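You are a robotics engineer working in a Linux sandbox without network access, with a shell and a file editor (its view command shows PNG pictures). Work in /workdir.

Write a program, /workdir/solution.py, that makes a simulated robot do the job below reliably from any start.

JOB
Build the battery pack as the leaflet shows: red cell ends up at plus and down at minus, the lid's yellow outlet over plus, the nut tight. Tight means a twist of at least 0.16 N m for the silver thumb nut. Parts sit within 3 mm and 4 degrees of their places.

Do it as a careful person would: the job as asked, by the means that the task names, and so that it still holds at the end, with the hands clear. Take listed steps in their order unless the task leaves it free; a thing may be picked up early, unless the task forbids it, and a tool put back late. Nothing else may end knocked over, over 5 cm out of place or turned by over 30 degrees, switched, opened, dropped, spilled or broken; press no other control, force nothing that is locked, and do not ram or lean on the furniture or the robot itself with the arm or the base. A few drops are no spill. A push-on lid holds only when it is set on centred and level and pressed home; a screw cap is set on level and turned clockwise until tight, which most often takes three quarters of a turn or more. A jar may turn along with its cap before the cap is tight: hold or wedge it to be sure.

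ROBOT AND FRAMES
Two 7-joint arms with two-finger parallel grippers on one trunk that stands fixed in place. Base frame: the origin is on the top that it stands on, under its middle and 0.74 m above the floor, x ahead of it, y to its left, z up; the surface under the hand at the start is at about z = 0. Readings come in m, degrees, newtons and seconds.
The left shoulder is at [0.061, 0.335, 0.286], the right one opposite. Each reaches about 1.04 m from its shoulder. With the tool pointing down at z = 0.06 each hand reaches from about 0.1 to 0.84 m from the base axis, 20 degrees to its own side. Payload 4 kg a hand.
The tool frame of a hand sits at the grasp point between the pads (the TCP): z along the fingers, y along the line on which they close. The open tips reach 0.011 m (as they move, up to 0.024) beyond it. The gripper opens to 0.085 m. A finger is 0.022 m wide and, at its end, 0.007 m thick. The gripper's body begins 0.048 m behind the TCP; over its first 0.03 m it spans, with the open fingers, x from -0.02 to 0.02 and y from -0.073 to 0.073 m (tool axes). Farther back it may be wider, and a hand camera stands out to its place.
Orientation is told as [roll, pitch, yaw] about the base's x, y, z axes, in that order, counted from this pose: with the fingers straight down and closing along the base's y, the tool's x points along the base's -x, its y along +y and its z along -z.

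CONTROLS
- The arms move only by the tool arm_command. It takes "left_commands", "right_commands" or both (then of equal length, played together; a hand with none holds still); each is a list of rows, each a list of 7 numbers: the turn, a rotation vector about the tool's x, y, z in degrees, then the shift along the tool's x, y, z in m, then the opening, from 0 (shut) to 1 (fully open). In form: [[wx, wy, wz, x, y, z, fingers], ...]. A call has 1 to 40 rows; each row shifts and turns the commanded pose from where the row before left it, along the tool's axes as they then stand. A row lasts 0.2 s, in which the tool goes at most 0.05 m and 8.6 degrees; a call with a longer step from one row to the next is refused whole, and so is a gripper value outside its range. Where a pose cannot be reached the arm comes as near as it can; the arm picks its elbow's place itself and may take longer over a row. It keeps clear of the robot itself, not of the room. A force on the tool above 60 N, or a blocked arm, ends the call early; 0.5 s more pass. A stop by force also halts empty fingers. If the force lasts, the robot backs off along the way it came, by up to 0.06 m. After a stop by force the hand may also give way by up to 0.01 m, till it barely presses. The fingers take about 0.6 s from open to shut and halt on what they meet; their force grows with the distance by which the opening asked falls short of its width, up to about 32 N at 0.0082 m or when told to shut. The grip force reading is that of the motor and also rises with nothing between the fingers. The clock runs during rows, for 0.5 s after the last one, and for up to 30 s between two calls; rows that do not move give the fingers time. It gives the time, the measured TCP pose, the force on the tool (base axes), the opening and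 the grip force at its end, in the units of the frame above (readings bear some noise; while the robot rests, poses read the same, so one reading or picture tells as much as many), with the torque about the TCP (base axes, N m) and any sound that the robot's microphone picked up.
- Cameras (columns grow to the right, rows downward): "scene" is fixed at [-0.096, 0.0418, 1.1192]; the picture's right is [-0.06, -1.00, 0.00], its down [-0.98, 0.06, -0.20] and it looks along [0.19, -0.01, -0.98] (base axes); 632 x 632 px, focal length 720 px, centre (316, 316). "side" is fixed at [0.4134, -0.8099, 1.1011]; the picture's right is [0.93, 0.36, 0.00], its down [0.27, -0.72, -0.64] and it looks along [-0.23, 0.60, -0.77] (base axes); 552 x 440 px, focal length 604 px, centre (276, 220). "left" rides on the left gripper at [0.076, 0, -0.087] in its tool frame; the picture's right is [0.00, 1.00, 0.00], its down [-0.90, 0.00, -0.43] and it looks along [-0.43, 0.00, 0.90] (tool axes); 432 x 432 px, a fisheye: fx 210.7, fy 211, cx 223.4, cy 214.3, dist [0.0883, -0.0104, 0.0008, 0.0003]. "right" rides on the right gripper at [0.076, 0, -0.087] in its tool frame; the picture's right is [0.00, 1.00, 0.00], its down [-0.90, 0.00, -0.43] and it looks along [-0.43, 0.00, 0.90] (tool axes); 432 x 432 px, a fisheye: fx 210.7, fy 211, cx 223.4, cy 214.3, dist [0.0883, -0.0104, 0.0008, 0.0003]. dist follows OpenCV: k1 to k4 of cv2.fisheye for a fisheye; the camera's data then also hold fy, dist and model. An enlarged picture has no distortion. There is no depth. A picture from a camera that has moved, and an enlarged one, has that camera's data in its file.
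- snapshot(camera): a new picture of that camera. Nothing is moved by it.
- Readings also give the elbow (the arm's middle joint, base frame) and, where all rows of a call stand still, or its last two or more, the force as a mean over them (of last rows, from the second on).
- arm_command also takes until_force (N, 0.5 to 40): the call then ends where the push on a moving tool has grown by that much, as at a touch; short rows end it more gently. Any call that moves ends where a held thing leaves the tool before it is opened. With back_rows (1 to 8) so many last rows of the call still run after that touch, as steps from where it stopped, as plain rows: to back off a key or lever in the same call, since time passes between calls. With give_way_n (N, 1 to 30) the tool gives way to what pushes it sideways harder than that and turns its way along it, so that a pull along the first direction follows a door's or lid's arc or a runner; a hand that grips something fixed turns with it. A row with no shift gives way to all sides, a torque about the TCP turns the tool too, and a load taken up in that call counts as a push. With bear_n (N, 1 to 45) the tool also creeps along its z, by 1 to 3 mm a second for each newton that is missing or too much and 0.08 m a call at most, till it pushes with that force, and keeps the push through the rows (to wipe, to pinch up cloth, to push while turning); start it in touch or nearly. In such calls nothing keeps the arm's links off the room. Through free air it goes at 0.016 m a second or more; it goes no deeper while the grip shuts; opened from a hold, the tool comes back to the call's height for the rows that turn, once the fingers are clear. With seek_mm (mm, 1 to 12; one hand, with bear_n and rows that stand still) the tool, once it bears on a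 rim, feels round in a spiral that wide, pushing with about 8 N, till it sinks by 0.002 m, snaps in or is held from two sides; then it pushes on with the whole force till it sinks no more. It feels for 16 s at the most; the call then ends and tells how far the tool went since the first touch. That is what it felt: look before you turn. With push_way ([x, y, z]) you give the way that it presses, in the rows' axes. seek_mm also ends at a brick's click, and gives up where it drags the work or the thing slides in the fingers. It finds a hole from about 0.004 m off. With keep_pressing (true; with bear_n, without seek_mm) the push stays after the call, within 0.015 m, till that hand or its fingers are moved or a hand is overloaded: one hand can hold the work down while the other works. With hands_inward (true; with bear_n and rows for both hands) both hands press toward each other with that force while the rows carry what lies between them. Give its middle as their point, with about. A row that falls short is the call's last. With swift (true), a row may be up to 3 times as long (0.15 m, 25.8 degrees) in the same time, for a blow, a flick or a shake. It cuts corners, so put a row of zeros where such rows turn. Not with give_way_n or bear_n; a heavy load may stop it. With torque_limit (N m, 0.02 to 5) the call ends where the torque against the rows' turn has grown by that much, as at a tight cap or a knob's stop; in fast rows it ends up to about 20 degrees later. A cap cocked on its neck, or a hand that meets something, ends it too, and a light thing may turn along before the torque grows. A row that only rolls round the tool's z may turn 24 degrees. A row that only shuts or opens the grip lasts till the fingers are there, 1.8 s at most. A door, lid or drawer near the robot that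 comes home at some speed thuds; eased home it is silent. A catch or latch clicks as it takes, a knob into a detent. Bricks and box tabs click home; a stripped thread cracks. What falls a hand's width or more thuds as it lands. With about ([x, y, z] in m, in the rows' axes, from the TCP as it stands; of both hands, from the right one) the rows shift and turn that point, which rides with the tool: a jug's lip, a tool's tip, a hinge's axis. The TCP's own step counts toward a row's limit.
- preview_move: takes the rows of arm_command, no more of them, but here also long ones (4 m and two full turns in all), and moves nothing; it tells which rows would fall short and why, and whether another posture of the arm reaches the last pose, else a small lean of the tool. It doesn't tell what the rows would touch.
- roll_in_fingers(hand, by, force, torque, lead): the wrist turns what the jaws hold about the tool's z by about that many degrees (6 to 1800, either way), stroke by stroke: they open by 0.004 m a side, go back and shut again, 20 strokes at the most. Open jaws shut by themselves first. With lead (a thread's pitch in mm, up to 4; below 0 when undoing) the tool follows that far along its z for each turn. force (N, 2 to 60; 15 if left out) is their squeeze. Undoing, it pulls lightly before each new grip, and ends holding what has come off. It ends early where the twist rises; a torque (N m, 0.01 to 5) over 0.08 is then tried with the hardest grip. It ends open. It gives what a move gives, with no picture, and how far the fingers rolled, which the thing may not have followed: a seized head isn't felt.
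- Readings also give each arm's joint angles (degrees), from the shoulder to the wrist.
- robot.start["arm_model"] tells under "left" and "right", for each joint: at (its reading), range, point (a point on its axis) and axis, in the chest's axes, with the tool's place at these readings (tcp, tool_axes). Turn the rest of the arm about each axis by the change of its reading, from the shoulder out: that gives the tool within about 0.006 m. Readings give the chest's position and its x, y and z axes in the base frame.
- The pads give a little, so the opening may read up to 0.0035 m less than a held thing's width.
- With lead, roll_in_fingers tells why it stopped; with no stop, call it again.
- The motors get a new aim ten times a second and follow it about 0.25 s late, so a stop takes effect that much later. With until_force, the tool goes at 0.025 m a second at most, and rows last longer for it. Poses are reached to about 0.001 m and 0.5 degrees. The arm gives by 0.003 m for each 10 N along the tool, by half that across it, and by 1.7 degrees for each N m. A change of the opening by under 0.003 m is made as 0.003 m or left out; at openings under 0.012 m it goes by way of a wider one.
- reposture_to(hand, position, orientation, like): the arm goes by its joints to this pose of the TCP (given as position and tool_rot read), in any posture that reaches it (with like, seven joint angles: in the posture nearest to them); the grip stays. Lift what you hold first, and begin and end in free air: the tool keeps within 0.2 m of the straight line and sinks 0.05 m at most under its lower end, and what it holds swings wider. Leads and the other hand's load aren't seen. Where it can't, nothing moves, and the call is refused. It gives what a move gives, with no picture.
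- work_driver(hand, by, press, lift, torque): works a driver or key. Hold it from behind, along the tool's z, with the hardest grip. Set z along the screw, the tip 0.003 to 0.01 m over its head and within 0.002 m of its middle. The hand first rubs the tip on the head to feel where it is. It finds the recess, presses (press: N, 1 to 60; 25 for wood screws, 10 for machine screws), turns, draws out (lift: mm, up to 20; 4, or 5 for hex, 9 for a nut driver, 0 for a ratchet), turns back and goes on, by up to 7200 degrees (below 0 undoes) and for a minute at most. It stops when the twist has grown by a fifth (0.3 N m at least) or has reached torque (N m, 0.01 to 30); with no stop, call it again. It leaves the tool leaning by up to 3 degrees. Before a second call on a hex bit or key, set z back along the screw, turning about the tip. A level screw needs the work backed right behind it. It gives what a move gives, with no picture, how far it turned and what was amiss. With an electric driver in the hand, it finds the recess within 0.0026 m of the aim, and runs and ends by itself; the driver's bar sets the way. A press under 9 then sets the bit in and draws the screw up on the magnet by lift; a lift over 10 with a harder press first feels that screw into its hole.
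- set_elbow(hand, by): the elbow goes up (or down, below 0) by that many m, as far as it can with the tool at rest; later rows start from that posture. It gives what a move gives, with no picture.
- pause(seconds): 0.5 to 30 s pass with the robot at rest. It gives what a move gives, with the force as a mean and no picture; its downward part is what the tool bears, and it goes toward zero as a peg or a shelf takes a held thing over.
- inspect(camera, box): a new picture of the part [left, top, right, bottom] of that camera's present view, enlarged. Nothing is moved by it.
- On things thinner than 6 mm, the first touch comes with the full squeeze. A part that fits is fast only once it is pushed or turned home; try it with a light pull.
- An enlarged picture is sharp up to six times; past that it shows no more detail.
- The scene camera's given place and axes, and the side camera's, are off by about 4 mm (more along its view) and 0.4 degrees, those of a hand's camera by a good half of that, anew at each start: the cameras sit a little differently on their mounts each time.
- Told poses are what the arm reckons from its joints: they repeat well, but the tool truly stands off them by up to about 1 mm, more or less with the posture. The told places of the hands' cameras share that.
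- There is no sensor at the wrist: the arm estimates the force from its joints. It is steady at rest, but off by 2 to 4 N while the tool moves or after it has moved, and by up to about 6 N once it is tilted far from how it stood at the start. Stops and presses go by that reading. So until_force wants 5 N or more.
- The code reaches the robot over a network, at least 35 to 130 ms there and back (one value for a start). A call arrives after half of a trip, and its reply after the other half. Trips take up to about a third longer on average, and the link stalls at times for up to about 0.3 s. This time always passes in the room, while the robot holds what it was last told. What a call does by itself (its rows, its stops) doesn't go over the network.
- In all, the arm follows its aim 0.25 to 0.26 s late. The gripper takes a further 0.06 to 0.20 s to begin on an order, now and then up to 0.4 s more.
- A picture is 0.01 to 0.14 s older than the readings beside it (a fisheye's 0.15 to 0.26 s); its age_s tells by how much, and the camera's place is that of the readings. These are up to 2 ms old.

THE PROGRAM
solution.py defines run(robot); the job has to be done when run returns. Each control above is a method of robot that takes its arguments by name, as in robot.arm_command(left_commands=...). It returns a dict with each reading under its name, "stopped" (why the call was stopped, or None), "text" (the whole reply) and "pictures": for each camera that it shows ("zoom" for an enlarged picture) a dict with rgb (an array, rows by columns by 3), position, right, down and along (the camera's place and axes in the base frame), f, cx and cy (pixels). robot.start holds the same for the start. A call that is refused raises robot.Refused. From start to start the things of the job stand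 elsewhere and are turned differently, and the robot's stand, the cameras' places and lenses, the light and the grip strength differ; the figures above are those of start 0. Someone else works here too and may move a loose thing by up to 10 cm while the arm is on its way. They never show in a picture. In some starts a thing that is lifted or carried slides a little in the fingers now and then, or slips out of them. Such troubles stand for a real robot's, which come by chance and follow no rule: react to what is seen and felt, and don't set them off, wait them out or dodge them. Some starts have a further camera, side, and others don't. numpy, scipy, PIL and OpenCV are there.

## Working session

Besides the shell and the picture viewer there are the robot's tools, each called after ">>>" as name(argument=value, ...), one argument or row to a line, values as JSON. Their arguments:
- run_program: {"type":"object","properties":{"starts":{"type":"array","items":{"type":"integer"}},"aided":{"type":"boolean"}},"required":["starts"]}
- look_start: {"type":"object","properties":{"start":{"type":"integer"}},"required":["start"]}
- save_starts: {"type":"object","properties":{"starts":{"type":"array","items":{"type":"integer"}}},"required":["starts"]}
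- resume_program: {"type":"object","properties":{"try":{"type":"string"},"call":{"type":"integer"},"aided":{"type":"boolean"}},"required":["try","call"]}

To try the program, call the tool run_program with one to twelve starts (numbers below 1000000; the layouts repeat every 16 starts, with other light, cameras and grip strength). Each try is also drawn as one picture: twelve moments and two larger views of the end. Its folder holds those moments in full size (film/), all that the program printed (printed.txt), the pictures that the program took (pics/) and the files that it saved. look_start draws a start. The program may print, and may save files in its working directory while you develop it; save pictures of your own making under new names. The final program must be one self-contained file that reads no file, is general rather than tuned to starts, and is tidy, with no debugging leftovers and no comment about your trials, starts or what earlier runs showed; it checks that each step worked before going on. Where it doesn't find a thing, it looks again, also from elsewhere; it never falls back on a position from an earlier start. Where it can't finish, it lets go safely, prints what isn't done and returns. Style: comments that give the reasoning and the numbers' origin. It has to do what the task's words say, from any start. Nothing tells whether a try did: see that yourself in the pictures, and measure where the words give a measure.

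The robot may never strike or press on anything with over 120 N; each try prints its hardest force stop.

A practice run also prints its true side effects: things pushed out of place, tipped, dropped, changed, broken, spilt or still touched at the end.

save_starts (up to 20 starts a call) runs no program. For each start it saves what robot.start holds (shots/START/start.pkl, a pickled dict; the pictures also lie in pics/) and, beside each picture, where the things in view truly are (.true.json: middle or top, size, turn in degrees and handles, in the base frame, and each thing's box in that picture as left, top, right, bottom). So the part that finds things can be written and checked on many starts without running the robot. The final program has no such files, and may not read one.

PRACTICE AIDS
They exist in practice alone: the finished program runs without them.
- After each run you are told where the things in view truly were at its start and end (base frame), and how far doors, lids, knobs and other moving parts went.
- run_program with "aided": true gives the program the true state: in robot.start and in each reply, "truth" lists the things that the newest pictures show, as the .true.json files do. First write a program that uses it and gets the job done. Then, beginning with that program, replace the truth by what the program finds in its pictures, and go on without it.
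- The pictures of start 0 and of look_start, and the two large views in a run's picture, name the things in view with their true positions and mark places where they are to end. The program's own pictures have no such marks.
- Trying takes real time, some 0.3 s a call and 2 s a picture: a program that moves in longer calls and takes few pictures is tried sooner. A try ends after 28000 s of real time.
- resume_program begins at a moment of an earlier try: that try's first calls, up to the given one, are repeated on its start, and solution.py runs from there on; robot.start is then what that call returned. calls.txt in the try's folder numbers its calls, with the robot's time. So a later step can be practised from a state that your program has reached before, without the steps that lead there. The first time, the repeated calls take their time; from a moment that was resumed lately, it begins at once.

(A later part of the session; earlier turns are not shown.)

```bash
cd /workdir; cat dev/src/00_head.py dev/src/10_models.py dev/src/40_bench.py
```

```text
"""Build the battery pack: four cells, the spacer, the lid and the thumb nut.

Each part is found by fitting a model of it to the pictures, looked at again
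from close by, gripped, measured in the fingers and only then set in. A part
that has fallen over, or cannot be taken straight, is first set down the right
way up on a free spot. Lengths are in metres and angles in degrees; a pose is a
4 x 4 matrix, in the base frame unless it says otherwise.
"""
import dataclasses
import functools
import heapq
import itertools

import cv2
import numpy as np
from scipy.optimize import least_squares
from scipy.spatial.transform import Rotation

# ------------------------------------------------------------------ geometry

X, Y, Z = np.eye(3)
norm = np.linalg.norm
inv = np.linalg.inv


def unit(v):
    return v / (norm(v, axis=-1, keepdims=True) + 1e-12)


def turn(axis, degrees):
    """The rotation by so many degrees (one number or several) about a unit axis."""
    return Rotation.from_rotvec(np.multiply.outer(degrees, axis), degrees=True).as_matrix()


def turn_vector(rotation):
    return Rotation.from_matrix(rotation).as_rotvec(degrees=True)


def angle(a, b):
    return np.degrees(np.arctan2(norm(np.cross(a, b)), a @ b))


def swing(a, b):
    """The least rotation that takes direction a to direction b."""
    return turn(unit(np.cross(a, b)), angle(a, b))


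def wrapped(degrees):
    return (degrees + 180) % 360 - 180


def pose(place=(0, 0, 0), rotation=np.eye(3)):
    """A pose, or a stack of poses from stacks of places or rotations."""
    place, rotation = np.asarray(place, float), np.asarray(rotation, float)
    out = np.zeros(np.broadcast_shapes(place.shape[:-1], rotation.shape[:-2]) + (4, 4))
    out[..., :3, :3], out[..., :3, 3], out[..., 3, 3] = rotation, place, 1
    return out


def carried(frame, points):
    return np.asarray(points) @ frame[:3, :3].T + frame[:3, 3]


def shifted(frame, by):
    return pose(by) @ frame


def nudged(frame, step, axes=np.eye(3)):
    """The pose shifted by step[:3] and turned about its origin by step[3:], in the given axes."""
    rotation = Rotation.from_rotvec(step[..., 3:] @ axes.T, degrees=True).as_matrix()
    return pose(frame[:3, 3] + step[..., :3] @ axes.T, rotation @ frame[:3, :3])


def bearing(v):
    return np.degrees(np.arctan2(v[1], v[0]))


def apart(a, b):
    """The level distance between two poses."""
    return norm(a[:2, 3] - b[:2, 3])


def corners(low, high):
    return np.array(list(itertools.product(*zip(low, high))), float)


# -------------------------------------------------------------------- models
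# Sizes are those of the parts, as measured in enlarged pictures. A model's
# origin is the middle of its main body, and z points up in the finished pack.

COLOURS = ("red", "green", "blue", "yellow", "orange", "black", "grey", "silver", "white", "wood")

CELL_RADIUS, CELL_HALF = 0.0105, 0.035
BAR_HALF_LENGTH, BAR_HALF_WIDTH = 0.0565, 0.014   # shell, spacer and lid share one outline
HOLES = (0.042, 0.0175, -0.0175, -0.042)          # along the row, from the outer plus
SHELL_TOP, SHELL_FOOT, POST_TOP = 0.034, 0.004, 0.094
NUT_RADIUS, NUT_UNDER = 0.0123, -0.0045           # of its disc; the boss lies below that
RACK_TOP, RACK_HOLES = 0.030, (-0.069, -0.023, 0.023, 0.069)
LEAFLET_LEAN = 30


def steps(half, spacing):
    """The middles of equal pieces of -half..half, each about `spacing` long."""
    count = max(1, round(2 * half / spacing))
    return ((np.arange(count) + 0.5) / count * 2 - 1) * half


def around(count):
    return turn(Z, (np.arange(count) + 0.5) * 360 / count) @ X


class Model:
    """What a thing looks like (coloured spots and edge points) and how it can lie.

    A round model is always rolled about its z till its x faces the camera, so
    that its outline runs along its +y and -y sides.
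    """

    def __init__(self, name, keys, low, high, least=0.4, is_round=False, spacing=0.004, grain=0.001):
        self.name, self.keys, self.is_round = name, keys, is_round   # keys: its telling colours
        self.least = least   # the match from which it is believed; plain things need a higher one
        self.spacing, self.grain = spacing, grain   # of its points; of the pixels it is sought in
        self.low, self.high = np.array(low), np.array(high)
        self.spots = np.empty((0, 8))    # point, normal, weight, colour
        self.edges = np.empty((0, 13))   # point, tangent, the two faces' normals, length
        self.rests = []                  # (its direction that points up, its origin's height)

    def paint(self, colour, points, normals, area):
        rows = np.empty((len(points), 8))
        rows[:, :3], rows[:, 3:6] = points, normals
        rows[:, 6:] = area / len(points), COLOURS.index(colour)
        self.spots = np.vstack([self.spots, rows])

    def trace(self, points, tangents, face, other_face, length):
        rows = np.empty((len(points), 13))
        rows[:, :3], rows[:, 3:6], rows[:, 6:9], rows[:, 9:12] = points, tangents, face, other_face
        rows[:, 12] = length / len(points)
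        self.edges = np.vstack([self.edges, rows])

    def patch(self, colour, middle, u, v, normal, stress=1.0, holes=()):
        """A rectangle middle +- u +- v, less round holes given as (x, radius)."""
        spacing = 1.5 * self.spacing
        points = np.array([middle + a * unit(u) + b * unit(v)
                           for a in steps(norm(u), spacing) for b in steps(norm(v), spacing)])
        area = 4 * norm(u) * norm(v) * stress / len(points)
        for x, radius in holes:
            points = points[np.hypot(points[:, 0] - x, points[:, 1]) > radius + 0.001]
        self.paint(colour, points, normal, area * len(points))

    def block(self, colour, middle, half, stress=1.0, holes=(), rounding=0.003):
        """A box with rounded corners; the holes run through it along z."""
        for i, j, k in ((0, 1, 2), (1, 2, 0), (2, 0, 1)):
            a, b, c = np.eye(3)[[i, j, k]]
            for side in (-1, 1):
                self.patch(colour, middle + side * half[k] * c, half[i] * a, half[j] * b,
                           side * c, stress, holes if k == 2 else ())
            if k < 2:
                along = steps(half[k] - rounding, self.spacing)
                for s, t in itertools.product((-1, 1), repeat=2):
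                    line = middle + s * half[i] * a + t * half[j] * b + np.outer(along, c)
                    self.trace(line, c, s * a, t * b, 2 * half[k])

    def rim(self, middle, radius, normal, outer=False, stress=1.0):
        """A circle in a face; an outer rim also shows from the side."""
        out = around(int(np.clip(2 * np.pi * radius / self.spacing * 1.5, 12, 24)))
        self.trace(middle + radius * out, np.cross(Z, out), normal, out if outer else normal,
                   2 * np.pi * radius * stress)

    def ring(self, colour, middle, inner, outer, normal, stress=1.0):
        self.paint(colour, middle + (inner + outer) / 2 * around(10), normal,
                   np.pi * (outer ** 2 - inner ** 2) * stress)

    def mantle(self, colour, radius, z0, z1, stress=1.0):
        """The half of a cylinder's side that faces the camera, with its outline."""
        middle, half = (z0 + z1) / 2, (z1 - z0) / 2
        out = turn(Z, np.array([-50.0, -17, 17, 50])) @ X
        for z in middle + steps(half, 0.008):
            self.paint(colour, radius * out + z * Z, out, 2.5 * radius * min(0.008, 2 * half) * stress)
        for side in (-1, 1):
            line = side * radius * Y + np.outer(middle + steps(half, self.spacing), Z)
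            self.trace(line, Z, unit(side * Y + 2 * X), unit(side * Y - 2 * X), 2 * half)


def cell_model():
    """z points to the red end, which has a 14 mm band and the smaller metal disc."""
    r, h = CELL_RADIUS, CELL_HALF
    m = Model("cell", ("green", "red"), (-r, -r, -h), (r, r, h), is_round=True)
    m.mantle("green", r, -h, h - 0.014)
    m.mantle("red", r, h - 0.014, h, stress=2)
    m.ring("red", h * Z, 0.005, r, Z, stress=2)
    m.ring("green", -h * Z, 0.008, r, -Z, stress=2)
    m.ring("silver", -h * Z, 0, 0.008, -Z, stress=0.5)
    for side, disc in ((1, 0.0043), (-1, 0.008)):
        m.rim(side * (h - 0.0005) * Z, r + 0.0001, side * Z, outer=True)
        m.rim(side * h * Z, disc, side * Z)
    out = around(20)
    m.trace((h - 0.014) * Z + r * out, np.cross(Z, out), out, out, 2 * np.pi * r)
    m.rests = [(Z, h), (-Z, h), (X, r)]
    return m


def spacer_model():
    half = np.array([BAR_HALF_LENGTH, BAR_HALF_WIDTH, 0.0055])
    m = Model("spacer", ("blue",), -half, half)
    m.block("blue", np.zeros(3), half, holes=[(x, 0.0115) for x in HOLES] + [(0, 0.003)])
    for side in (-1, 1):
        for x in HOLES:
            m.rim([x, 0, side * half[2]], 0.0117, side * Z)
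        m.rim(side * half[2] * Z, 0.00315, side * Z)
    m.rests = [(Z, half[2]), (Y, half[1]), (X, half[0])]
    return m


def lid_model():
    """x points to the yellow outlet."""
    half = np.array([BAR_HALF_LENGTH, BAR_HALF_WIDTH, 0.007])
    m = Model("lid", ("grey",), -half, half + 0.008 * Z, 0.5)
    m.block("grey", np.zeros(3), half)
    # Nothing dark shows at the outlet, nor on the white lettering.
    x, y = m.spots[:, :2].T
    m.spots = m.spots[(m.spots[:, 5] < 0.5) | ((x < 0.036) & ((x > -0.018) | (abs(y) > 0.004)))]
    m.block("yellow", np.array([0.047, 0, 0.011]), np.array([0.004, 0.008, 0.004]),
            stress=5, rounding=0.001)
    m.spots = m.spots[(m.spots[:, 2] < 0) | (m.spots[:, 5] > -0.5)]
    for side in (-1, 1):
        m.rim(side * half[2] * Z, 0.0032, side * Z, stress=2)
    for x in HOLES:   # the pockets for the cells, black on black
        m.rim([x, 0, -half[2]], 0.0108, -Z, stress=0.3)
    # Upside down it rests on the outlet and the far end: 8 mm over 100 mm.
    m.rests = [(Z, half[2]), (turn(Y, -4.5) @ -Z, 0.0115), (Y, half[1]), (-Y, half[1]),
               (X, half[0]), (-X, half[0])]
    return m


def nut_model():
    """A knurled disc with a boss underneath."""
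    r, boss, hole = NUT_RADIUS, 0.007, 0.00325
    top, under, foot = 0.0055, NUT_UNDER, -0.0105
    m = Model("nut", ("silver",), (-r, -r, foot), (r, r, top), 0.62, is_round=True, spacing=0.003, grain=0.0007)
    m.ring("silver", top * Z, 0.004, 0.008, Z)
    m.ring("silver", top * Z, 0.008, r, Z)
    m.ring("black", top * Z, 0, 0.002, Z, stress=6)
    m.ring("silver", under * Z, boss, r, -Z)
    m.ring("silver", foot * Z, hole, boss, -Z)
    m.ring("black", foot * Z, 0, 0.002, -Z, stress=6)
    m.rim(under * Z, r - 0.0002, -Z, outer=True)
    m.edges = m.edges[abs(m.edges[:, 1]) > boss]   # before and behind the boss it hardly shows
    m.mantle("silver", r, under, top)
    m.mantle("silver", boss, foot, under, stress=2)
    m.rim((top - 0.0003) * Z, r, Z, outer=True)
    m.rim(top * Z, hole, Z, stress=2)
    m.rim(foot * Z, boss, -Z, outer=True)
    m.rim(foot * Z, hole, -Z, stress=2)
    # It can also lie on the edges of boss and disc together.
    m.rests = [(Z, -foot), (-Z, top), (X, r), (turn(Y, 48) @ Z, 0.0122)]
    return m


def shell_model():
    """The origin is the middle of the top face; an orange plate holds it."""
    low, high = (-BAR_HALF_LENGTH, -BAR_HALF_WIDTH, SHELL_FOOT - SHELL_TOP), (BAR_HALF_LENGTH, BAR_HALF_WIDTH, 0)
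    m = Model("shell", ("orange",), low, high)
    m.patch("white", np.zeros(3), BAR_HALF_LENGTH * X, BAR_HALF_WIDTH * Y, Z,
            holes=[(x, 0.011) for x in HOLES] + [(0, 0.005)])
    for x in HOLES:   # the lower edge of the chamfer shows best
        m.rim([x, 0, -0.0013], 0.0108, Z)
    for side in (-1, 1):
        m.trace(side * BAR_HALF_WIDTH * Y + np.outer(steps(0.052, 0.004), X), X, -side * Y, -side * Y, 0.1)
        m.trace(side * BAR_HALF_LENGTH * X + np.outer(steps(0.010, 0.004), Y), Y, -side * X, -side * X, 0.02)
        m.patch("orange", [side * 0.069, 0, low[2]], 0.006 * X, 0.012 * Y, Z)
        m.patch("orange", [0, side * 0.021, low[2]], 0.06 * X, 0.003 * Y, Z, stress=0.5)
    m.rests = [(Z, SHELL_TOP)]
    return m


def rack_model():
    half = np.array([0.09, 0.022, RACK_TOP / 2])
    m = Model("rack", ("wood",), -half, half, 0.55, spacing=0.005)
    m.block("wood", np.zeros(3), half, holes=[(x, 0.012) for x in RACK_HOLES])
    for x in RACK_HOLES:
        m.rim([x, 0, half[2]], 0.011, Z)
    m.rests = [(Z, half[2])]
    return m


def leaflet_model():
    """The origin is the middle of the printed face; what props it up lies behind, in -z."""
    half = np.array([0.21, 0.1485, 0.0005])
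    m = Model("leaflet", ("white",), (-0.21, -0.1485, -0.16), half, spacing=0.015, grain=0.004)
    m.patch("white", np.zeros(3), half[0] * X, half[1] * Y, Z, stress=0.05)
    for side in (-1, 1):   # the margins are blank
        m.patch("white", side * 0.205 * X, 0.004 * X, half[1] * Y, Z)
        m.trace(side * half[0] * X + np.outer(steps(half[1], 0.012), Y), Y, Z, unit(side * X - 9 * Z), 0.3)
    m.patch("white", -0.144 * Y, half[0] * X, 0.004 * Y, Z)
    m.trace(-half[1] * Y + np.outer(steps(half[0], 0.012), X), X, Z, unit(-Y - 9 * Z), 0.6)
    m.rests = [(turn(X, LEAFLET_LEAN - 90) @ Z, 0.132)]
    return m


CELL, SPACER, LID, NUT = cell_model(), spacer_model(), lid_model(), nut_model()
SHELL, RACK, LEAFLET = shell_model(), rack_model(), leaflet_model()
OUTLET = Model("outlet", ("yellow",), (0, 0, 0), (0.008, 0.016, 0.008))


@dataclasses.dataclass(eq=False)
class Thing:
    model: Model
    pose: np.ndarray
    match: float = 1.0    # how well its picture agreed with the model, 0 to 1
    floor: float = -1.0   # the height under which a hole hides it

    @property
    def place(self):
        return self.pose[:3, 3]

    @property
    def up(self):
        """Its own direction that now points up."""
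        return self.pose[2, :3]


# --------------------------------------------------------------------- bench

PARTS = (CELL, SPACER, LID, NUT)
THREAD = 0.006   # the nut is set on this far above its seat
PITCH = 0.001    # of the 6 mm post's thread
WALL = 0.4       # the table ends at a wall 0.42 m behind the shell

# Where each part ends, in the shell's frame, whose x points to the outer plus.
SPACER_SEAT, NUT_SEAT = Thing(SPACER, pose(0.0275 * Z)), Thing(NUT, pose(0.0625 * Z))
SEATS = [Thing(CELL, pose([x, 0, 0.009], resting(Z if k % 2 == 0 else -Z)), floor=SHELL_TOP)
         for k, x in enumerate(HOLES)] + [SPACER_SEAT, Thing(LID, pose(0.045 * Z)), NUT_SEAT]

# The robot's own foot, the plate on it, its pole, and the arms' bases with the room that the robot leaves round them.
ROBOT_SOLIDS = [(np.eye(4), (-0.052, -0.052, 0), (0.052, 0.052, 0.09), True),
                (np.eye(4), (-0.09, -0.02, 0.085), (0.08, 0.02, 0.106), False),
                (np.eye(4), (-0.03, -0.03, 0), (0.03, 0.03, 0.6), True),
                *((pose([0.06, y, 0]), (-0.06, -0.06, 0), (0.06, 0.06, 0.35), True) for y in (0.33, -0.33))]


def seated_at(seat, shell):
    return Thing(seat.model, shell.pose @ seat.pose, floor=seat.floor)


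class Bench:
    """What is believed to be where."""

    def __init__(self):
        self.shell, self.rack, self.leaflets = None, None, []
        self.loose = []     # parts that are not yet in the pack, with their matches as weights
        self.filled = []    # seats
        self.mirages = []   # matches that a closer look did not bear out
        self.baulked = []   # grips on the way to which the hand met something
        self.stalls = self.vain_searches = 0   # tries and fruitless searches since a seat was last filled
        self.random = np.random.default_rng(0)

    def whim(self):
        """A chance cost that grows while nothing comes of the tries, so that they differ."""
        return 3 * max(0, self.stalls - 2) * self.random.random()

    def breadth(self):
        """How far to either side of the shell a part is sought; one that has fallen may have rolled on."""
        return 0.5 + 0.2 * self.vain_searches

    def misgiving(self, tool):
        """A cost for each time that much the same grip, within 4 cm and 25 degrees, was baulked."""
        return 16 * sum(apart(tool, other) < 0.04 and abs((tool * other)[:3, :3].sum(0)).min() > 0.9
                        for other in self.baulked)

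    def due(self):
        """The kind of part that goes in next, in the leaflet's order."""
        return next((model for model in PARTS if self.open_seats(model)), None)

    def open_seats(self, model):
        return [seat for seat in SEATS if seat.model is model and seat not in self.filled]

    def candidates(self, model):
        """As many of the best matches as there are parts missing."""
        things = sorted((thing for thing in self.loose if thing.model is model), key=lambda t: -t.match)
        return things[:len(self.open_seats(model))]

    def is_complete(self):
        return bool(self.rack and self.leaflets) and all(
            len(self.candidates(model)) == len(self.open_seats(model)) for model in PARTS)

    def room(self, without=None):
        things = [self.rack, *self.leaflets, *itertools.chain(*map(self.candidates, PARTS))]
        solids = list(ROBOT_SOLIDS)
        if self.shell:
            things += [self.shell] + [seated_at(seat, self.shell) for seat in self.filled]
            foot = pose(-SHELL_TOP * Z) @ self.shell.pose
            solids += [(foot, (-0.078, -0.026, 0), (0.078, 0.026, SHELL_FOOT), False),   # the plate
                       (foot, (-0.061, -0.019, 0), (0.061, 0.019, 0.012), False),        # its rim
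                       (foot, (-0.005, -0.005, 0), (0.005, 0.005, POST_TOP), True)]
        # Leaflets stand in the strip before the wall, 0.27 m high. Only the work's own is sure to be seen.
        x, y, _ = self.shell.place if self.shell else 0.25 * X
        known = 0.38 * any(abs(leaflet.place[1] - y) < 0.3 for leaflet in self.leaflets)
        solids += [(pose([x, y, 0]), (0.25, side * known, 0), (1, side * 2, 0.27), False) for side in (-1, 1)]
        solids.append((pose([x, y, 0]), (WALL, -2, 0), (1, 2, 2), False))
        return Room(solids + [solid(thing) for thing in things if thing and thing is not without])

    def supports(self):
        """What a part may lie on or stand in: (thing, height of its top, depth of its holes)."""
        supports = [(self.shell, SHELL_TOP, 0.026)] + [(self.rack, RACK_TOP, 0.024)] * bool(self.rack)
        if len(self.filled) >= 4:
            top = 0.086 if len(self.filled) >= 6 else 0.078
            supports[0] = (self.shell, top, 0)
        return supports

    def is_plausible(self, thing, view):
        """Whether a match is in the work area and is no drawing, nor a glint on another thing."""
        x, y = thing.place[:2] - self.shell.place[:2]
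        if abs(y) > self.breadth() or abs(x) > 0.4 or Room(ROBOT_SOLIDS).distance(thing.place[None])[0] < 0:
            return False
        if thing.model is not self.due() and inside(self.shell, thing.place):   # it cannot have fallen there yet
            return False
        seated = [seated_at(seat, self.shell) for seat in self.filled]
        if any(other.model is thing.model and clash(thing, other) for other in seated):
            return False
        covers = list(self.leaflets)
        if thing.model is NUT:
            covers += [other for other in self.loose + seated if other.model is CELL]
        sight = thing.place + np.outer(np.arange(0, 0.4, 0.005), unit(view.eye - thing.place))
        return not covers or Room([solid(cover) for cover in covers]).distance(sight).min() > 0.004

    def note_leaflets(self, view):
        found = [thing for thing in detect_leaflets(view, self.shell) if thing.match > LEAFLET.least]
        self.leaflets = distinct(self.leaflets + found)

    def note(self, view, close=False):
        """Takes in and returns the parts that the view shows; what it should show and doesn't loses weight."""
        seen = []
        racks = detect(view, RACK, expected=[self.rack.place] if self.rack else [], most=0 if close else 8)
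        for rack in racks[:1]:
            whole = view.shows(carried(rack.pose, corners(RACK.low, RACK.high))).mean() > 0.8
            if rack.match > RACK.least and whole and self.is_plausible(rack, view):
                self.rack = rack
        for model in PARTS:
            if not self.open_seats(model):
                continue
            known = [thing for thing in self.loose if thing.model is model and view.shows(thing.place)[0]]
            found = detect(view, model, self.supports(), [thing.place for thing in known], most=5 if close else 10)
            for thing in found:
                if not close and any(mirage.model is model and clash(thing, mirage) for mirage in self.mirages):
                    thing.match /= 2
            found = [thing for thing in found if thing.match > model.least and self.is_plausible(thing, view)]
            for thing in known:
                thing.match *= 0.25 if close and view.shows(spine(thing)).all() else 0.75
            self.loose = [thing for thing in self.loose if thing.match > 0.25 and not any(
                thing.model is model and clash(thing, new) for new in found)] + found
            seen += found
        return seen

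    def forget(self, thing):
        self.loose = [other for other in self.loose if other is not thing]
```

```bash
cd /workdir; cat dev/src/30_arm.py; cat dev/debug.py dev/build.sh dev/x_drop.py dev/res2.py
```

```text
# ---------------------------------------------------------------------- arms

FINGERS_DOWN = np.diag([-1.0, 1, -1])
FULL_OPENING = 0.085
PAD_HALF = 0.011           # half the width of a finger
WRIST = 0.31               # from the TCP back to the wrist's middle, as in the arm's model
UPPER_ARM, FOREARM = 0.42, 0.315
CARRY_HEIGHT = 0.108       # hand and load travel above the post, the highest thing on the mat
LIFTS = (0.03, 0.07, 0.13, 0.2)   # extra height for a way that would dip or pass too near something


class Setback(Exception):
    """A try at a step has come to nothing; the step is taken up anew."""


def tip_length(width):
    """How far the fingertips reach beyond the TCP at this opening."""
    return np.interp(width, [0, 0.03, 0.045, 0.065, 0.085], [0.024, 0.023, 0.0215, 0.0175, 0.011])


def finger_boxes(width):
    """Tip, finger and links of either side, as (low, high) corners in the tool frame."""
    gap, tip = width / 2, tip_length(width)
    boxes = [((-PAD_HALF, gap, tip - 0.007), (PAD_HALF, gap + 0.0075, tip)),
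             ((-PAD_HALF, gap, tip - 0.037), (PAD_HALF, gap + 0.015, tip - 0.007)),
             ((-0.0195, gap + 0.002, -0.048), (0.0195, gap + 0.031, tip - 0.033))]
    return boxes + [((x0, -y0, z0), (x1, -y1, z1)) for (x0, y0, z0), (x1, y1, z1) in boxes]


BODY_BOXES = [((-0.020, -0.068, -0.100), (0.020, 0.068, -0.048)),    # palm and knuckles
              ((-0.038, -0.040, -0.170), (0.038, 0.040, -0.080)),    # motor
              ((0.040, -0.016, -0.122), (0.096, 0.016, -0.080)),     # camera
              ((-0.056, -0.020, -0.122), (-0.030, 0.020, -0.083)),   # its plug
              ((0.030, -0.046, -0.168), (0.075, 0.046, -0.142)),     # the wrist's sensor
              ((-0.042, -0.042, -0.360), (0.042, 0.042, -0.170))]    # wrist


def skin(box, spacing, margin):
    """Points on a box's faces, each with the distance that it is to keep from things."""
    lines = [np.linspace(a, b, 2 + int(abs(b - a) / spacing)) for a, b in zip(*box)]
    points = np.array(list(itertools.product(*lines)))
    points = points[(np.isclose(points, box[0]) | np.isclose(points, box[1])).any(1)]
    return np.c_[points, np.full(len(points), margin)]


BODY_SKIN = np.vstack([skin(box, 0.022, 0.005) for box in BODY_BOXES])


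@functools.cache
def hand_skin(width):
    return np.vstack([skin(box, 0.009, 0.0005) for box in finger_boxes(width)] + [BODY_SKIN])


class Room:
    """What is in the way: boxes and upright cylinders, each as (pose, low, high, is round)."""

    def __init__(self, solids):
        low, high = (np.array([solid[i] for solid in solids], float) for i in (1, 2))
        self.inverse = inv(np.array([solid[0] for solid in solids]) @ pose((low + high) / 2))
        self.half = abs(high - low)[:, :, None] / 2
        self.is_round = np.array([solid[3] for solid in solids])

    def distance(self, points):
        """Each point's distance from the nearest solid; below 0 inside."""
        local = self.inverse[:, :3, :3] @ points.T + self.inverse[:, :3, 3:]
        radial = np.hypot(local[self.is_round, 0], local[self.is_round, 1])
        local[self.is_round, 0], local[self.is_round, 1] = radial, 0
        excess = abs(local) - self.half
        return (norm(np.maximum(excess, 0), axis=1) + np.minimum(excess.max(1), 0)).min(0)

    def clearance(self, tool, outline):
        """The room to spare round the outline at this pose of the tool; below 0 where it does not fit."""
        points = carried(tool, outline[:, :3])
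        if np.any(points[:, 2] < outline[:, 3]):
            return -1.0
        return (self.distance(points) - outline[:, 3]).min()


def lowest(tool, outline):
    return carried(tool, outline[:, :3])[:, 2].min()


def solid(thing):
    return thing.pose, thing.model.low, thing.model.high, thing.model.is_round


def tool_pose(place, yaw, lean=np.zeros(3)):
    """Fingers down, turned by `yaw`, then leaned by a level rotation vector."""
    return pose(place, Rotation.from_rotvec(lean, degrees=True).as_matrix() @ turn(Z, yaw) @ FINGERS_DOWN)


def yaw_of(tool):
    upright = tool[:3, :3] @ FINGERS_DOWN
    return np.degrees(np.arctan2(upright[1, 0] - upright[0, 1], upright[0, 0] + upright[1, 1]))


def straight(start, end, stride=0.03):
    """Poses from start to end, the short way, no further apart than a row may go."""
    step = np.r_[end[:3, 3] - start[:3, 3], turn_vector(end[:3, :3] @ start[:3, :3].T)]
    count = int(max(norm(step[:3]) / stride, norm(step[3:]) / 8)) + 1
    return list(nudged(start, np.outer(np.arange(1, count + 1) / count, step)))


@dataclasses.dataclass(eq=False)
class Stop:
    """A place on an arm's way."""
    tool: np.ndarray
    joints: np.ndarray


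class Arm:
    """One arm, with the pose that it was last told (`aim`) and what it holds (`load`)."""

    def __init__(self, rig, side):
        self.rig, self.side = rig, side
        start = rig.robot.start
        foot, hinge = start["arm_model"][side]["point"][:2]
        self.shoulder = np.add(start["chest position"], [foot[0], foot[1], hinge[2]])
        self.joint_ends = np.array(start["arm_model"][side]["range"])[:, 1]
        way = 1 if side == "right" else -1   # the joints about a link's length turn the other way on the left
        self.signs = np.array([way, 1, -way, 1, -way, 1, -way])
        self.aim, self.opening, self.ordered = self.tool, FULL_OPENING, FULL_OPENING
        self.load = None    # a Thing, with its pose in the tool frame
        self.shell = None   # the shell as this arm reckons it, once it has looked
        self.dead_ends = []   # joint angles just beyond where it has run into something
        self.camera = Camera(rig.robot, side, self.blinds, self)

    def reading(self, name):
        return np.array(self.rig.readings[f"{self.side}_{name}"], float)

    @property
    def tool(self):
        rotation = Rotation.from_euler("xyz", self.reading("tool_rot"), degrees=True).as_matrix()
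        return pose(self.reading("position"), rotation @ FINGERS_DOWN)

    def blinds(self):
        """The corners of the parts of the hand that its camera sees."""
        boxes = finger_boxes(float(self.reading("grip_width"))) + [((-0.02, -0.068, -0.078), (0.02, 0.068, -0.048))]
        return [carried(self.tool, corners(*box)) for box in boxes]

    def outline(self):
        """Points on the hand and its load, in the tool frame."""
        points = hand_skin(round(self.opening, 3))
        return np.vstack([points, load_skin(self.load)]) if self.load else points

    def solids(self):
        """The links and the hand, with 2 cm or so to spare."""
        joints = self.shoulder, self.reading("elbow"), carried(self.tool, -WRIST * Z)
        links = [(pose(a, resting(unit(b - a)).T), (-0.07, -0.07, -0.07), (0.07, 0.07, norm(b - a) + 0.07), True)
                 for a, b in zip(joints, joints[1:])]
        return links + [(self.tool, (-0.085, -0.1, -WRIST), (0.125, 0.1, 0.05), False)]

    # What the arm can reach. The links' small sideways offsets are left out,
    # which puts the tool off by some 6 mm; the robot works out the exact angles.

    def posture(self, tool, like=0):
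        """The joint angles for this pose, with the elbow highest and the forearm twisted most nearly `like`."""
        wrist = carried(tool, -WRIST * Z) - self.shoulder
        bend = np.arccos(np.clip((wrist @ wrist - UPPER_ARM ** 2 - FOREARM ** 2) / (2 * UPPER_ARM * FOREARM), -1, 1))
        pitch = np.radians(angle(Z, wrist)) - np.arctan2(FOREARM * np.sin(bend), UPPER_ARM + FOREARM * np.cos(bend))
        hand = (turn(Z, bearing(wrist)) @ turn(Y, np.degrees(pitch + bend))).T @ tool[:3, :3]
        twist = np.radians(like * self.signs[4])
        way = np.copysign(1, hand[:2, 2] @ [np.cos(twist), np.sin(twist)])   # the wrist can bend either way
        return self.signs * [bearing(wrist), np.degrees(pitch), 0, np.degrees(bend), bearing(way * hand[:, 2]),
                             way * angle(Z, hand[:, 2]), bearing(way * hand[2] * [1, -1, 0])]

    def tools_at(self, joints):
        """The tool's pose for each row of joint angles."""
        rotation, place = np.eye(3), self.shoulder
        for angles, axis, length in zip((joints * self.signs).T, (Z, Y) * 4, (0, UPPER_ARM, 0, FOREARM, 0, 0, WRIST)):
            rotation = rotation @ turn(axis, angles)
            place = place + length * rotation[:, :, 2]
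        return pose(place, rotation @ turn(Z, 180))

    def twist(self, tool):
        """How far the last joint is turned anticlockwise from having the camera face away from the shoulder."""
        return -(self.posture(tool) * self.signs)[6]

    def strain(self, tool):
        """A cost for nearing the joints' ends or a straight wrist; infinite beyond the ends."""
        wrist = carried(tool, -WRIST * Z) - self.shoulder
        if not 0.246 < norm(wrist) < 0.728 or norm(wrist[:2]) < 0.12:   # the elbow's range gives 0.243 to 0.735
            return np.inf
        *_, bend, twist = joints = abs(self.posture(tool))
        if np.any(joints > self.joint_ends - [20, 5, 5, 0, 5, 5, 10]):
            return np.inf
        return (twist / 125) ** 4 + max(0, 0.28 - norm(wrist), norm(wrist) - 0.69) * 30 + max(0, 2 - bend / 10)

    def rows(self, path):
        path = [self.aim, *path]
        moves = [inv(a) @ b for a, b in zip(path, path[1:])]
        order = self.ordered / FULL_OPENING
        return {f"{self.side}_commands": [[*map(float, turn_vector(move[:3, :3])), *map(float, move[:3, 3]), order]
                                          for move in moves]}

    def can_reach(self, tool):
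        """Whether the robot knows a posture for this pose that is clear of itself."""
        text = self.rig.robot.preview_move(**self.rows([tool]))["text"]
        return "every row is in reach" in text or "another posture of the arm reaches" in text

    def hover(self, tool, room, outline):
        """The pose above this one at which the hand may travel: clear of tall things too, if it can be."""
        low = shifted(tool, max(0, CARRY_HEIGHT - lowest(tool, outline)) * Z)
        for lift in np.arange(0, 0.36 - low[2, 3], 0.015):
            above = shifted(low, lift * Z)
            if self.strain(above) == np.inf:
                break
            if room.clearance(above, outline) >= 0.006:
                return above
        return low

    def surroundings(self, room):
        return [room] + [Room(arm.solids()) for arm in self.rig.arms if arm is not self]

    def fits(self, tool, room, outline):
        return self.strain(tool) < np.inf and min(r.clearance(tool, outline) for r in self.surroundings(room)) >= 0

    def leg(self, start, end, rooms, outline):
        """Stops along the way on which all joints turn evenly; none if the hand does not stay high and clear.

        The robot accepts only ways that keep near a straight line, as they do
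        while no joint but the last turns by more than 50 degrees.
        """
        change = abs(end.joints - start.joints)
        count = 1 + int(change[:6].max() / 50)
        each = 1 + int(change.max() / 3 / count)
        joints = np.linspace(start.joints, end.joints, count * each + 1)
        if any(norm(joints - dead_end, axis=1).min() < 12 for dead_end in self.dead_ends):
            return []
        path = self.tools_at(joints)
        path[:, :3, 3] += np.linspace(start.tool[:3, 3] - path[0, :3, 3], end.tool[:3, 3] - path[-1, :3, 3], len(path))
        # The way may be as narrow as its ends are, and as low as its start.
        margins = [min(0.006, *(room.clearance(stop.tool, outline) for stop in (start, end))) - 0.003 for room in rooms]
        floor = min(CARRY_HEIGHT, lowest(start.tool, outline)) - 0.006
        for tool in path:
            if lowest(tool, outline) < floor or any(room.clearance(tool, outline) < margin
                                                    for room, margin in zip(rooms, margins)):
                return []
        return [*map(Stop, path[each:-1:each], joints[each:-1:each]), end]

    def drawn_in(self, tool):
        """A pose on the way to or from this one, with the hand upright in the open space before the shoulder."""
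        ahead = np.clip(bearing(tool[:3, 3] - self.shoulder), -50, 50)
        yaw = ahead + 180 + np.clip(self.twist(tool), -90, 90)
        return tool_pose(self.shoulder + turn(Z, ahead) @ [0.33, 0, 0.07], yaw)

    def route(self, start, goal, room, outline):
        """The stops of the shortest clear way from a stop to a pose, if there is any.

        The way may rise at either end and pass through the space before the shoulder.
        """
        rooms = self.surroundings(room)
        leg = functools.cache(lambda a, b: self.leg(a, b, rooms, outline))

        def stops(tools, like=0):
            return [Stop(tool, self.posture(tool, like)) for tool in tools if self.fits(tool, room, outline)]

        ends = stops([goal])
        choices = [stops([shifted(start.tool, lift * Z) for lift in LIFTS], start.joints[4]),
                   stops([self.drawn_in(start.tool)]), stops([self.drawn_in(goal)]),
                   stops([shifted(goal, lift * Z) for lift in LIFTS])] if ends else []
        ways = [[start, *filter(None, way)] for way in itertools.product(*([None, *vias] for vias in choices), ends)]
        ways.sort(key=lambda way: sum(20 + norm(b.joints - a.joints) for a, b in zip(way, way[1:])))
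        for way in ways:
            if all(map(leg, way, way[1:])):
                return sum(map(leg, way, way[1:]), [])
        return []

    def way_to(self, goal, room, outline):
        return self.route(Stop(self.aim, self.reading("joint angles")), goal, room, outline)

    # Moving.

    def act(self, end, control, **arguments):
        """Makes one call that is to end at this pose, and returns why it was stopped, or None."""
        stopped = self.rig.call(control, **arguments)
        self.aim = self.tool if stopped else end
        if self.load and self.reading("grip_width") < self.opening - 0.005:
            name, self.load = self.load.model.name, None
            raise Setback(f"the {name} slipped out of the fingers")
        return stopped

    def follow(self, path, **options):
        for first in range(0, len(path), 40):
            leg = path[first:first + 40]
            stopped = self.act(leg[-1], "arm_command", **self.rows(leg), **options)
            if stopped:
                return stopped
        return None

    def move(self, path):
        """Follows a path through free air and comes to rest at its end."""
        end = path[-1]
        for _ in range(3):
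            # The arm lags by 0.25 s and the pictures by as much again.
            stopped = self.follow(path + [end] * 3)
            if stopped:
                raise Setback(f"the {self.side} arm was stopped: {stopped}")
            error = np.r_[self.tool[:3, 3] - end[:3, 3], turn_vector(self.tool[:3, :3] @ end[:3, :3].T)]
            if norm(error[:3]) < 0.0012 and norm(error[3:]) < 0.8:
                # Part of the error is chance and part has crept into the aim.
< truncated lines 302-316 >
...y be accepted in halves
            joints = (self.reading("joint angles") + stop.joints) / 2
            halves = Stop(self.tools_at(joints[None])[0], joints), stop
            return halvings > 0 and all(self.swing_to(half, halvings - 1) for half in halves)
        if stopped:
            joints = self.reading("joint angles")
            self.dead_ends.append(joints + 15 * unit(stop.joints - joints))
            raise Setback(f"the {self.side} arm was stopped: {stopped}")
        return True

    def travel(self, goal, room):
        """Goes to a pose in free air; tells whether there was a way."""
        self.rise(room)
        stops = self.way_to(goal, room, self.outline())
        if not stops or not all(map(self.swing_to, stops)):
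            return False
        self.move([goal])
        return True

    def rise(self, room):
        """Goes straight up to where the hand may travel, or as far as the joints let it."""
        above = self.hover(self.aim, room, self.outline())
        if above[2, 3] > self.aim[2, 3] + 0.002:
            stopped = self.follow(straight(self.aim, above, 0.02) + [above])
            if stopped:
                raise Setback(f"the {self.side} arm was stopped: {stopped}")
            self.aim = self.tool

    def lower(self, goal, force=9):
        """Goes down to the goal, gently, or till it meets something; tells whether it did meet."""
        met = self.follow(straight(self.aim, goal, 0.01), until_force=force) is not None
        if met:   # the aim stays on the way down
            self.aim = shifted(goal, (self.tool[2, 3] - goal[2, 3]) * Z)
        return met

    def press(self, path, force=12, **options):
        """Follows the path while bearing down; 12 N is twice the most by which the force reading errs."""
        self.follow(path, bear_n=force, push_way=(-self.aim[2, :3]).tolist(), **options)
        self.aim = self.tool

    def set_fingers(self, width):
        if width > 0:
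            self.load = None
        self.opening = self.ordered = min(width, FULL_OPENING)
        self.follow([self.aim] * 3)

    def grip(self, width):
        """Shuts the fingers; tells whether they stopped on something of that width."""
        self.set_fingers(0)
        self.opening = width
        return -0.004 < self.reading("grip_width") - width < 0.002


def load_skin(load):
    points = skin((load.model.low, load.model.high), 0.02, 0.0)
    return np.c_[carried(load.pose, points[:, :3]), points[:, 3]]


class Rig:
    """The robot, with its latest readings."""

    def __init__(self, robot):
        self.robot, self.readings = robot, robot.start
        self.arms = [Arm(self, "right"), Arm(self, "left")]
        self.cameras = [Camera(robot, name, self.blinds) for name in ("scene", "side")
                        if name in robot.start["pictures"]]

    def blinds(self):
        """The corners of boxes that lie within the arms' links."""
        cube, boxes = corners([-0.03] * 3, [0.03] * 3), []
        for arm in self.arms:
            joints = [arm.shoulder * [1, 1, 0], arm.shoulder, arm.reading("elbow"),
                      *carried(arm.tool, [-WRIST * Z, -0.06 * Z])]
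            boxes += [np.vstack([a + cube, b + cube]) for a, b in zip(joints, joints[1:])]
        return boxes

    def call(self, control, **arguments):
        self.readings = getattr(self.robot, control)(**arguments)
        return self.readings["stopped"]




# ======================= dev overlay =======================
import time as _time, pickle as _pickle, os as _os
_S = dict(n=0, rig=None, truth=None, t0=_time.time())
np.set_printoptions(suppress=True, linewidth=200)
_NAMES={'cell':'green cell','spacer':'blue cell spacer','lid':'black contact lid','nut':'silver thumb nut','shell':'white pack shell','rack':'wooden cell rack','leaflet':'leaflet'}
_LOG = None
def _log(*a):
    global _LOG
    if _LOG is None: _LOG = open('log.txt','a')
    print('[%5.1f c%d r%3.0f]' % (_S['rig'].readings['time'], _S.get('calls',0), _time.time()-_S['t0']), *a, flush=True, file=_LOG)
def _mm(v): return np.round(np.asarray(v)*1000,1)
def _T(t): return 'None' if t is None else '%s m%.2f %s up%s b%.1f' % (t.model.name, t.match, _mm(t.place), np.round(t.up,2), bearing(t.pose[:3,0]))
def _true(t):
    c=[q for q in _S['truth'] or [] if q['name']==_NAMES[t.model.name]]
    if not c: return ''
    q=min(c,key=lambda q:norm(q['centre']-t.place)); return '| true %s tilt %s yaw %s'%(q['centre'],q['tilt'],q['yaw'])
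def _draw(view, things, tag):
    im=np.clip(view.rgb,0,255).astype(np.uint8)[:,:,::-1].copy(); im[view.shown==0]=im[view.shown==0]//2+np.uint8([0,0,50])
    for t in things:
        if t is None: continue
        at=facing(t.model,t.pose,view.eye); e=t.model.edges; P=carried(at,e[:,:3]); tw=view.eye-P
        vis=(np.maximum(*[(e[:,i:i+3]@at[:3,:3].T*tw).sum(1) for i in(6,9)])>0)&(P[:,2]>t.floor)
        for u,v in np.clip(view.project(P[vis]),-99,9999): cv2.circle(im,(int(round(u)),int(round(v))),1,(0,255,255),-1)
        u,v=view.project(t.place)[0]; cv2.putText(im,'%s %.2f'%(t.model.name[:2],t.match),(int(np.clip(u,0,im.shape[1]-70))+8,int(np.clip(v,15,im.shape[0]))),cv2.FONT_HERSHEY_SIMPLEX,.5,(255,0,255),2)
    cv2.putText(im,'%d %s'%(view.n,tag),(5,im.shape[0]-8),cv2.FONT_HERSHEY_SIMPLEX,.6,(255,255,0),2)
    cv2.imwrite('v%03d_%s.jpg'%(view.n,tag),im)
def _wrap(owner, name, after=None, before=None):
    f = globals()[name] if owner is None else getattr(owner, name)
    def g(*a, **k):
        if before: before(*a, **k)
        r = f(*a, **k)
        if after: after(r, *a, **k)
        return r
    if owner is None: globals()[name] = g
    else: setattr(owner, name, g)
class _Spy:
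    def __init__(s, robot): s.__dict__['r'] = robot
    def __getattr__(s, name):
        f = getattr(s.r, name)
        if name in ('start', 'Refused'): return f
        def g(**k):
            _S['calls'] = _S.get('calls', 0) + 1
            try: r = f(**k)
            except s.r.Refused as e: _log('  REFUSED', name, e, k if name == 'reposture_to' else ''); raise
            if name == 'inspect': _S['truth'] = r.get('truth'); _S['pic'] = r['pictures']['zoom']
            if name == 'preview_move' and 'every row is in reach' not in r['text']: _log('  preview:', r['text'][:170].replace('\n',' '))
            if r.get('stopped') or 'seek_mm' in k:
                h = 'left' if 'left_commands' in k else 'right'
                _log('  stop:', str(r.get('stopped')).replace('stopped in ','').replace('on the tool changed by as much as was asked; the commanded pose now lies on the row','')[:50], r[h+'_position'], 'F', r[h+'_wrist_force'], 'T', r[h+'_wrist_torque'], 'w', r[h+'_grip_width'])
            if name == 'reposture_to':
                h = k['hand']; dq = np.array(r[h+'_joint angles'])-k['like']
                if abs(dq).max() > 25: _log('  posture', h, np.round(r[h+'_joint angles']), 'want', np.round(k['like']))
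            for l in r.get('text','').split('\n'):
                if name != 'preview_move' and name != 'inspect' and l and not l.startswith(('left_','right_','chest','time','stopped','stops so far','right joints','left joints','fingers rolled','strokes')): _log('  text:', l[:200])
            return r
        return g
def _keep(view, cam, box, focus):
    _S['n'] += 1; view.n = _S['n']; _S['view'] = view
    pic = dict(_S['pic'])
    if cam.arm: pic['position'] = carried(cam.arm.tool, cam.frame[:3, 3])
    ok, png = cv2.imencode('.png', np.asarray(pic['rgb'])); pic['rgb'] = png
    _pickle.dump(dict(pic=pic, focus=focus, mount=cam.mount, gains=cam.gains, blinds=cam.blinds(), truth=_S['truth'], camera=cam.name,
                      tool=cam.arm.tool if cam.arm else None, load=(cam.arm.load.model.name, cam.arm.load.pose) if cam.arm and cam.arm.load else None,
                      shell=cam.arm.shell.pose if cam.arm and cam.arm.shell else None), open('v%03d.pkl' % view.n, 'wb'))
_wrap(Camera, 'enlarged', _keep)
_wrap(Rig, '__init__', lambda r, s, robot: _S.update(rig=s))
def _noted(r, s, view, close=False):
    _draw(view, r + [s.rack], 'close' if close else 'survey')
    _log(' note v%d' % view.n, ' '.join('%s%.2f(%d,%d,%d)' % (t.model.name[0], t.match, *(t.place*1000)) for t in r), 'complete' if s.is_complete() else '')
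_wrap(Bench, 'note', _noted)
_wrap(Bench, 'note_leaflets', lambda r, s, view: (_draw(view, s.leaflets+[s.shell], 'leaf'), _log(' leaflets', [_T(t) for t in s.leaflets])))
_wrap(None, 'refined', lambda r, view, part: _log(' refined v%d' % view.n, _T(r), _true(r)))
def _held(r, view, load, tool):
    if r is None: _log(' held v%d None' % view.n); _draw(view, [Thing(load.model, tool@load.pose)], 'heldnone'); return
    t = Thing(r.model, tool@r.pose); t.match = r.match = view.match(t); _draw(view, [t], 'held')
    _log(' held v%d %s m%.2f d%s turn%s' % (view.n, r.model.name, r.match, _mm(r.place-load.place), np.round(turn_vector(swing(load.pose[:3,2], r.pose[:3,2])),1)), _mm(t.place), _true(t))
_wrap(None, 'as_held', _held)
def _seat(r, view, seat, shell):
    t = seated_at(seat, shell); t.pose = shifted(t.pose, (r or 0)*Z); t.match = view.match(t); _draw(view, [t], 'seat')
    _log(' seat v%d %s h=%s m%.2f' % (view.n, seat.model.name, None if r is None else round(r*1000,1), t.match), _true(t))
_wrap(None, 'height_over_seat', _seat)
_wrap(None, 'plus_lead', lambda r, view, shell: (_draw(view, [Thing(SHELL, shell, view.match(Thing(SHELL, shell)))], 'calib'), _S.setdefault('lead', []).append(round(float(r),2))))
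_wrap(Job, 'calibrate', lambda r, s, arm: _log('calibrated', arm.side, _T(arm.shell), 'mount', _mm(arm.camera.mount[:3,3]), np.round(turn_vector(arm.camera.mount[:3,:3]),2), 'gains', np.round(arm.camera.gains,2), 'lead', _S.pop('lead'), _true(arm.shell)))
def lean_of(tool): return np.array([angle(tool[:3,2], -Z)])
def _P(p):
    rel = p.release(p.load)
    return '%s %s left=%d pick yaw %.0f lean %.0f tw %.0f z %.1f -> %s yaw %.0f lean %.0f tw %.0f' % (p.arm.side, p.part.model.name, p.moves_left, yaw_of(p.tool), norm(lean_of(p.tool)), p.arm.twist(p.tool), p.tool[2,3]*1000, _mm(p.place), yaw_of(rel), norm(lean_of(rel)), p.arm.twist(rel))
_wrap(Job, 'choose', lambda r, s, model: _log('PLAN', _P(r)))
_wrap(Job, 'adapted', lambda r, s, plan, may_seat: (r.place is not plan.place and (norm(r.place-plan.place)>1e-6 or r.across != plan.across)) and _log('ADAPTED', _P(r)))
_wrap(Job, 'pick', lambda r, s, plan: _log(' picked w', plan.arm.reading('grip_width'), 'N', plan.arm.reading('grasp_force'), 'q', plan.arm.reading('joint angles')))
_wrap(Job, 'set_in', lambda r, s, plan: _log(' set_in', r, 'off', _mm(plan.arm.tool[:3,3]-plan.release(plan.arm.load)[:3,3])))
def _turned(r, s, h, deg, torque):
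    q = s.rig.readings; yaw = None
    if _S['truth'] is not None:
        yaw = [(t['yaw'], t['centre'][2], t['tilt']) for t in s.rig.robot.r.inspect(camera=s.arm.side, box=[150,200,300,350])['truth'] if 'thumb' in t['name']]; _S['calls'] += 1
    _log(' turn_nut h%.1f by %.0f torque %.2f ->' % (h*1000, deg, torque), r, q.get('fingers rolled'), q.get('strokes'), yaw, q[s.arm.side+'_position'], q[s.arm.side+'_joint angles'])
_wrap(Job, 'turn_nut', _turned)
_wrap(Arm, 'travel', lambda r, s, goal, room: r or _log('  no way', s.side, _mm(s.aim[:3,3]), '->', _mm(goal[:3,3]), np.round(s.posture(goal))))
_wrap(Setback, '__init__', lambda r, s, why: _log('SETBACK', why))
_MODELS = {m.name: m for m in (CELL, SPACER, LID, NUT, SHELL, RACK, LEAFLET)}
def _pk(t): return None if t is None else (t.model.name, t.pose, t.match, t.floor)
def _un(t): return None if t is None else Thing(_MODELS[t[0]], *t[1:])
def _dump(job):
    b, st = job.bench, job.rig.robot.start
    start = _S.get('start') or {k: v for k, v in st.items() if k != 'truth'}
    if not _os.path.exists('start0.pkl'): _pickle.dump(start, open('start0.pkl', 'wb'))
    _pickle.dump(dict(shell=_pk(b.shell), rack=_pk(b.rack), leaflets=[_pk(t) for t in b.leaflets], loose=[_pk(t) for t in b.loose],
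        filled=[SEATS.index(s) for s in b.filled], mirages=[_pk(t) for t in b.mirages], arm=job.arm and job.arm.side,
        arms=[(a.aim, a.opening, a.ordered, _pk(a.load), _pk(a.shell), a.camera.mount, a.camera.gains) for a in job.rig.arms],
        gains=[c.gains for c in job.rig.cameras], readings={k: v for k, v in job.rig.readings.items() if k not in ('pictures', 'truth')}),
        open('state_%d.pkl' % _S.get('calls', 0), 'wb'))
    _log('STEP', 'filled', sorted(SEATS.index(s) for s in b.filled), 'loose', ' '.join('%s%.2f(%d,%d,%d)' % (t.model.name[0], t.match, *(t.place*1000)) for t in b.loose))
_wrap(Job, 'step', before=_dump)
def _restore(job, s):
    b = job.bench
    b.shell, b.rack = _un(s['shell']), _un(s['rack']); b.leaflets, b.loose, b.mirages = ([_un(t) for t in s[k]] for k in ('leaflets', 'loose', 'mirages'))
    b.filled = [SEATS[i] for i in s['filled']]; job.arm = {a.side: a for a in job.rig.arms}.get(s['arm'])
    for a, v in zip(job.rig.arms, s['arms']):
        a.aim, a.opening, a.ordered = v[:3]; a.load, a.shell = _un(v[3]), _un(v[4]); a.camera.mount, a.camera.gains = v[5:]
    for c, g in zip(job.rig.cameras, s['gains']): c.gains = g
    job.rig.readings = s['readings']
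RESUME = None   # (run folder, call)
_plain_run = run
def run(robot):
    spy = _Spy(robot)
    if RESUME:
        folder = '/workdir/runs/' + RESUME[0]
        spy.__dict__['start'] = _S['start'] = _pickle.load(open(folder + '/start0.pkl', 'rb')); _S['calls'] = RESUME[1]
        state = _pickle.load(open(folder + '/state_%d.pkl' % RESUME[1], 'rb'))
        _wrap(Job, '__init__', lambda r, s, robot: _restore(s, state))
    _plain_run(spy)
    _log('END')
#!/bin/bash
# concatenates the parts; with an argument, appends that dev file (overrides for experiments)
cd /workdir
cat dev/src/*.py > dev/prog.py
if [ "$1" = "lib" ]; then exit 0; fi
if [ -n "$1" ]; then cat dev/prog.py "$@" > solution.py; else cp dev/prog.py solution.py; fi
_dropped = []
_rnd = None
def _drop(r, s, plan):
    global _rnd
    m = plan.part.model; arm = plan.arm
    if _rnd is None: _rnd = np.random.default_rng(int(abs(plan.part.place[0])*1e4))
    if m in _dropped or plan.moves_left: return
    if m is CELL and _rnd.random() < .5 and len(s.bench.filled) < 3: return
    _dropped.append(m); room = s.bench.room()
    for _ in range(30):
        f = _rnd.random()*.8; p = arm.aim[:3,3] + f*(s.bench.shell.place-arm.aim[:3,3])*[1,1,0] + _rnd.normal(0,.02,3)*[1,1,0]
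        t = arm.hover(tool_pose(p, yaw_of(arm.aim)+_rnd.normal(0,30), turn(Z,_rnd.random()*360)@X*_rnd.random()*55), room, arm.outline())
        if t[2,3] < .2 and arm.travel(t, room): break
    arm.set_fingers(FULL_OPENING); arm.ordered = FULL_OPENING
    raise Setback('DROPPED ' + m.name)
_wrap(Job, 'pick', _drop)
def _no_tighten(s): s.is_tight = True
Job.tighten = _no_tighten
MOST_STEPS = 28
RESUME=('046_start14',302)
MOST_STEPS=12
def _no_tighten(s): s.is_tight = True
Job.tighten = _no_tighten
```

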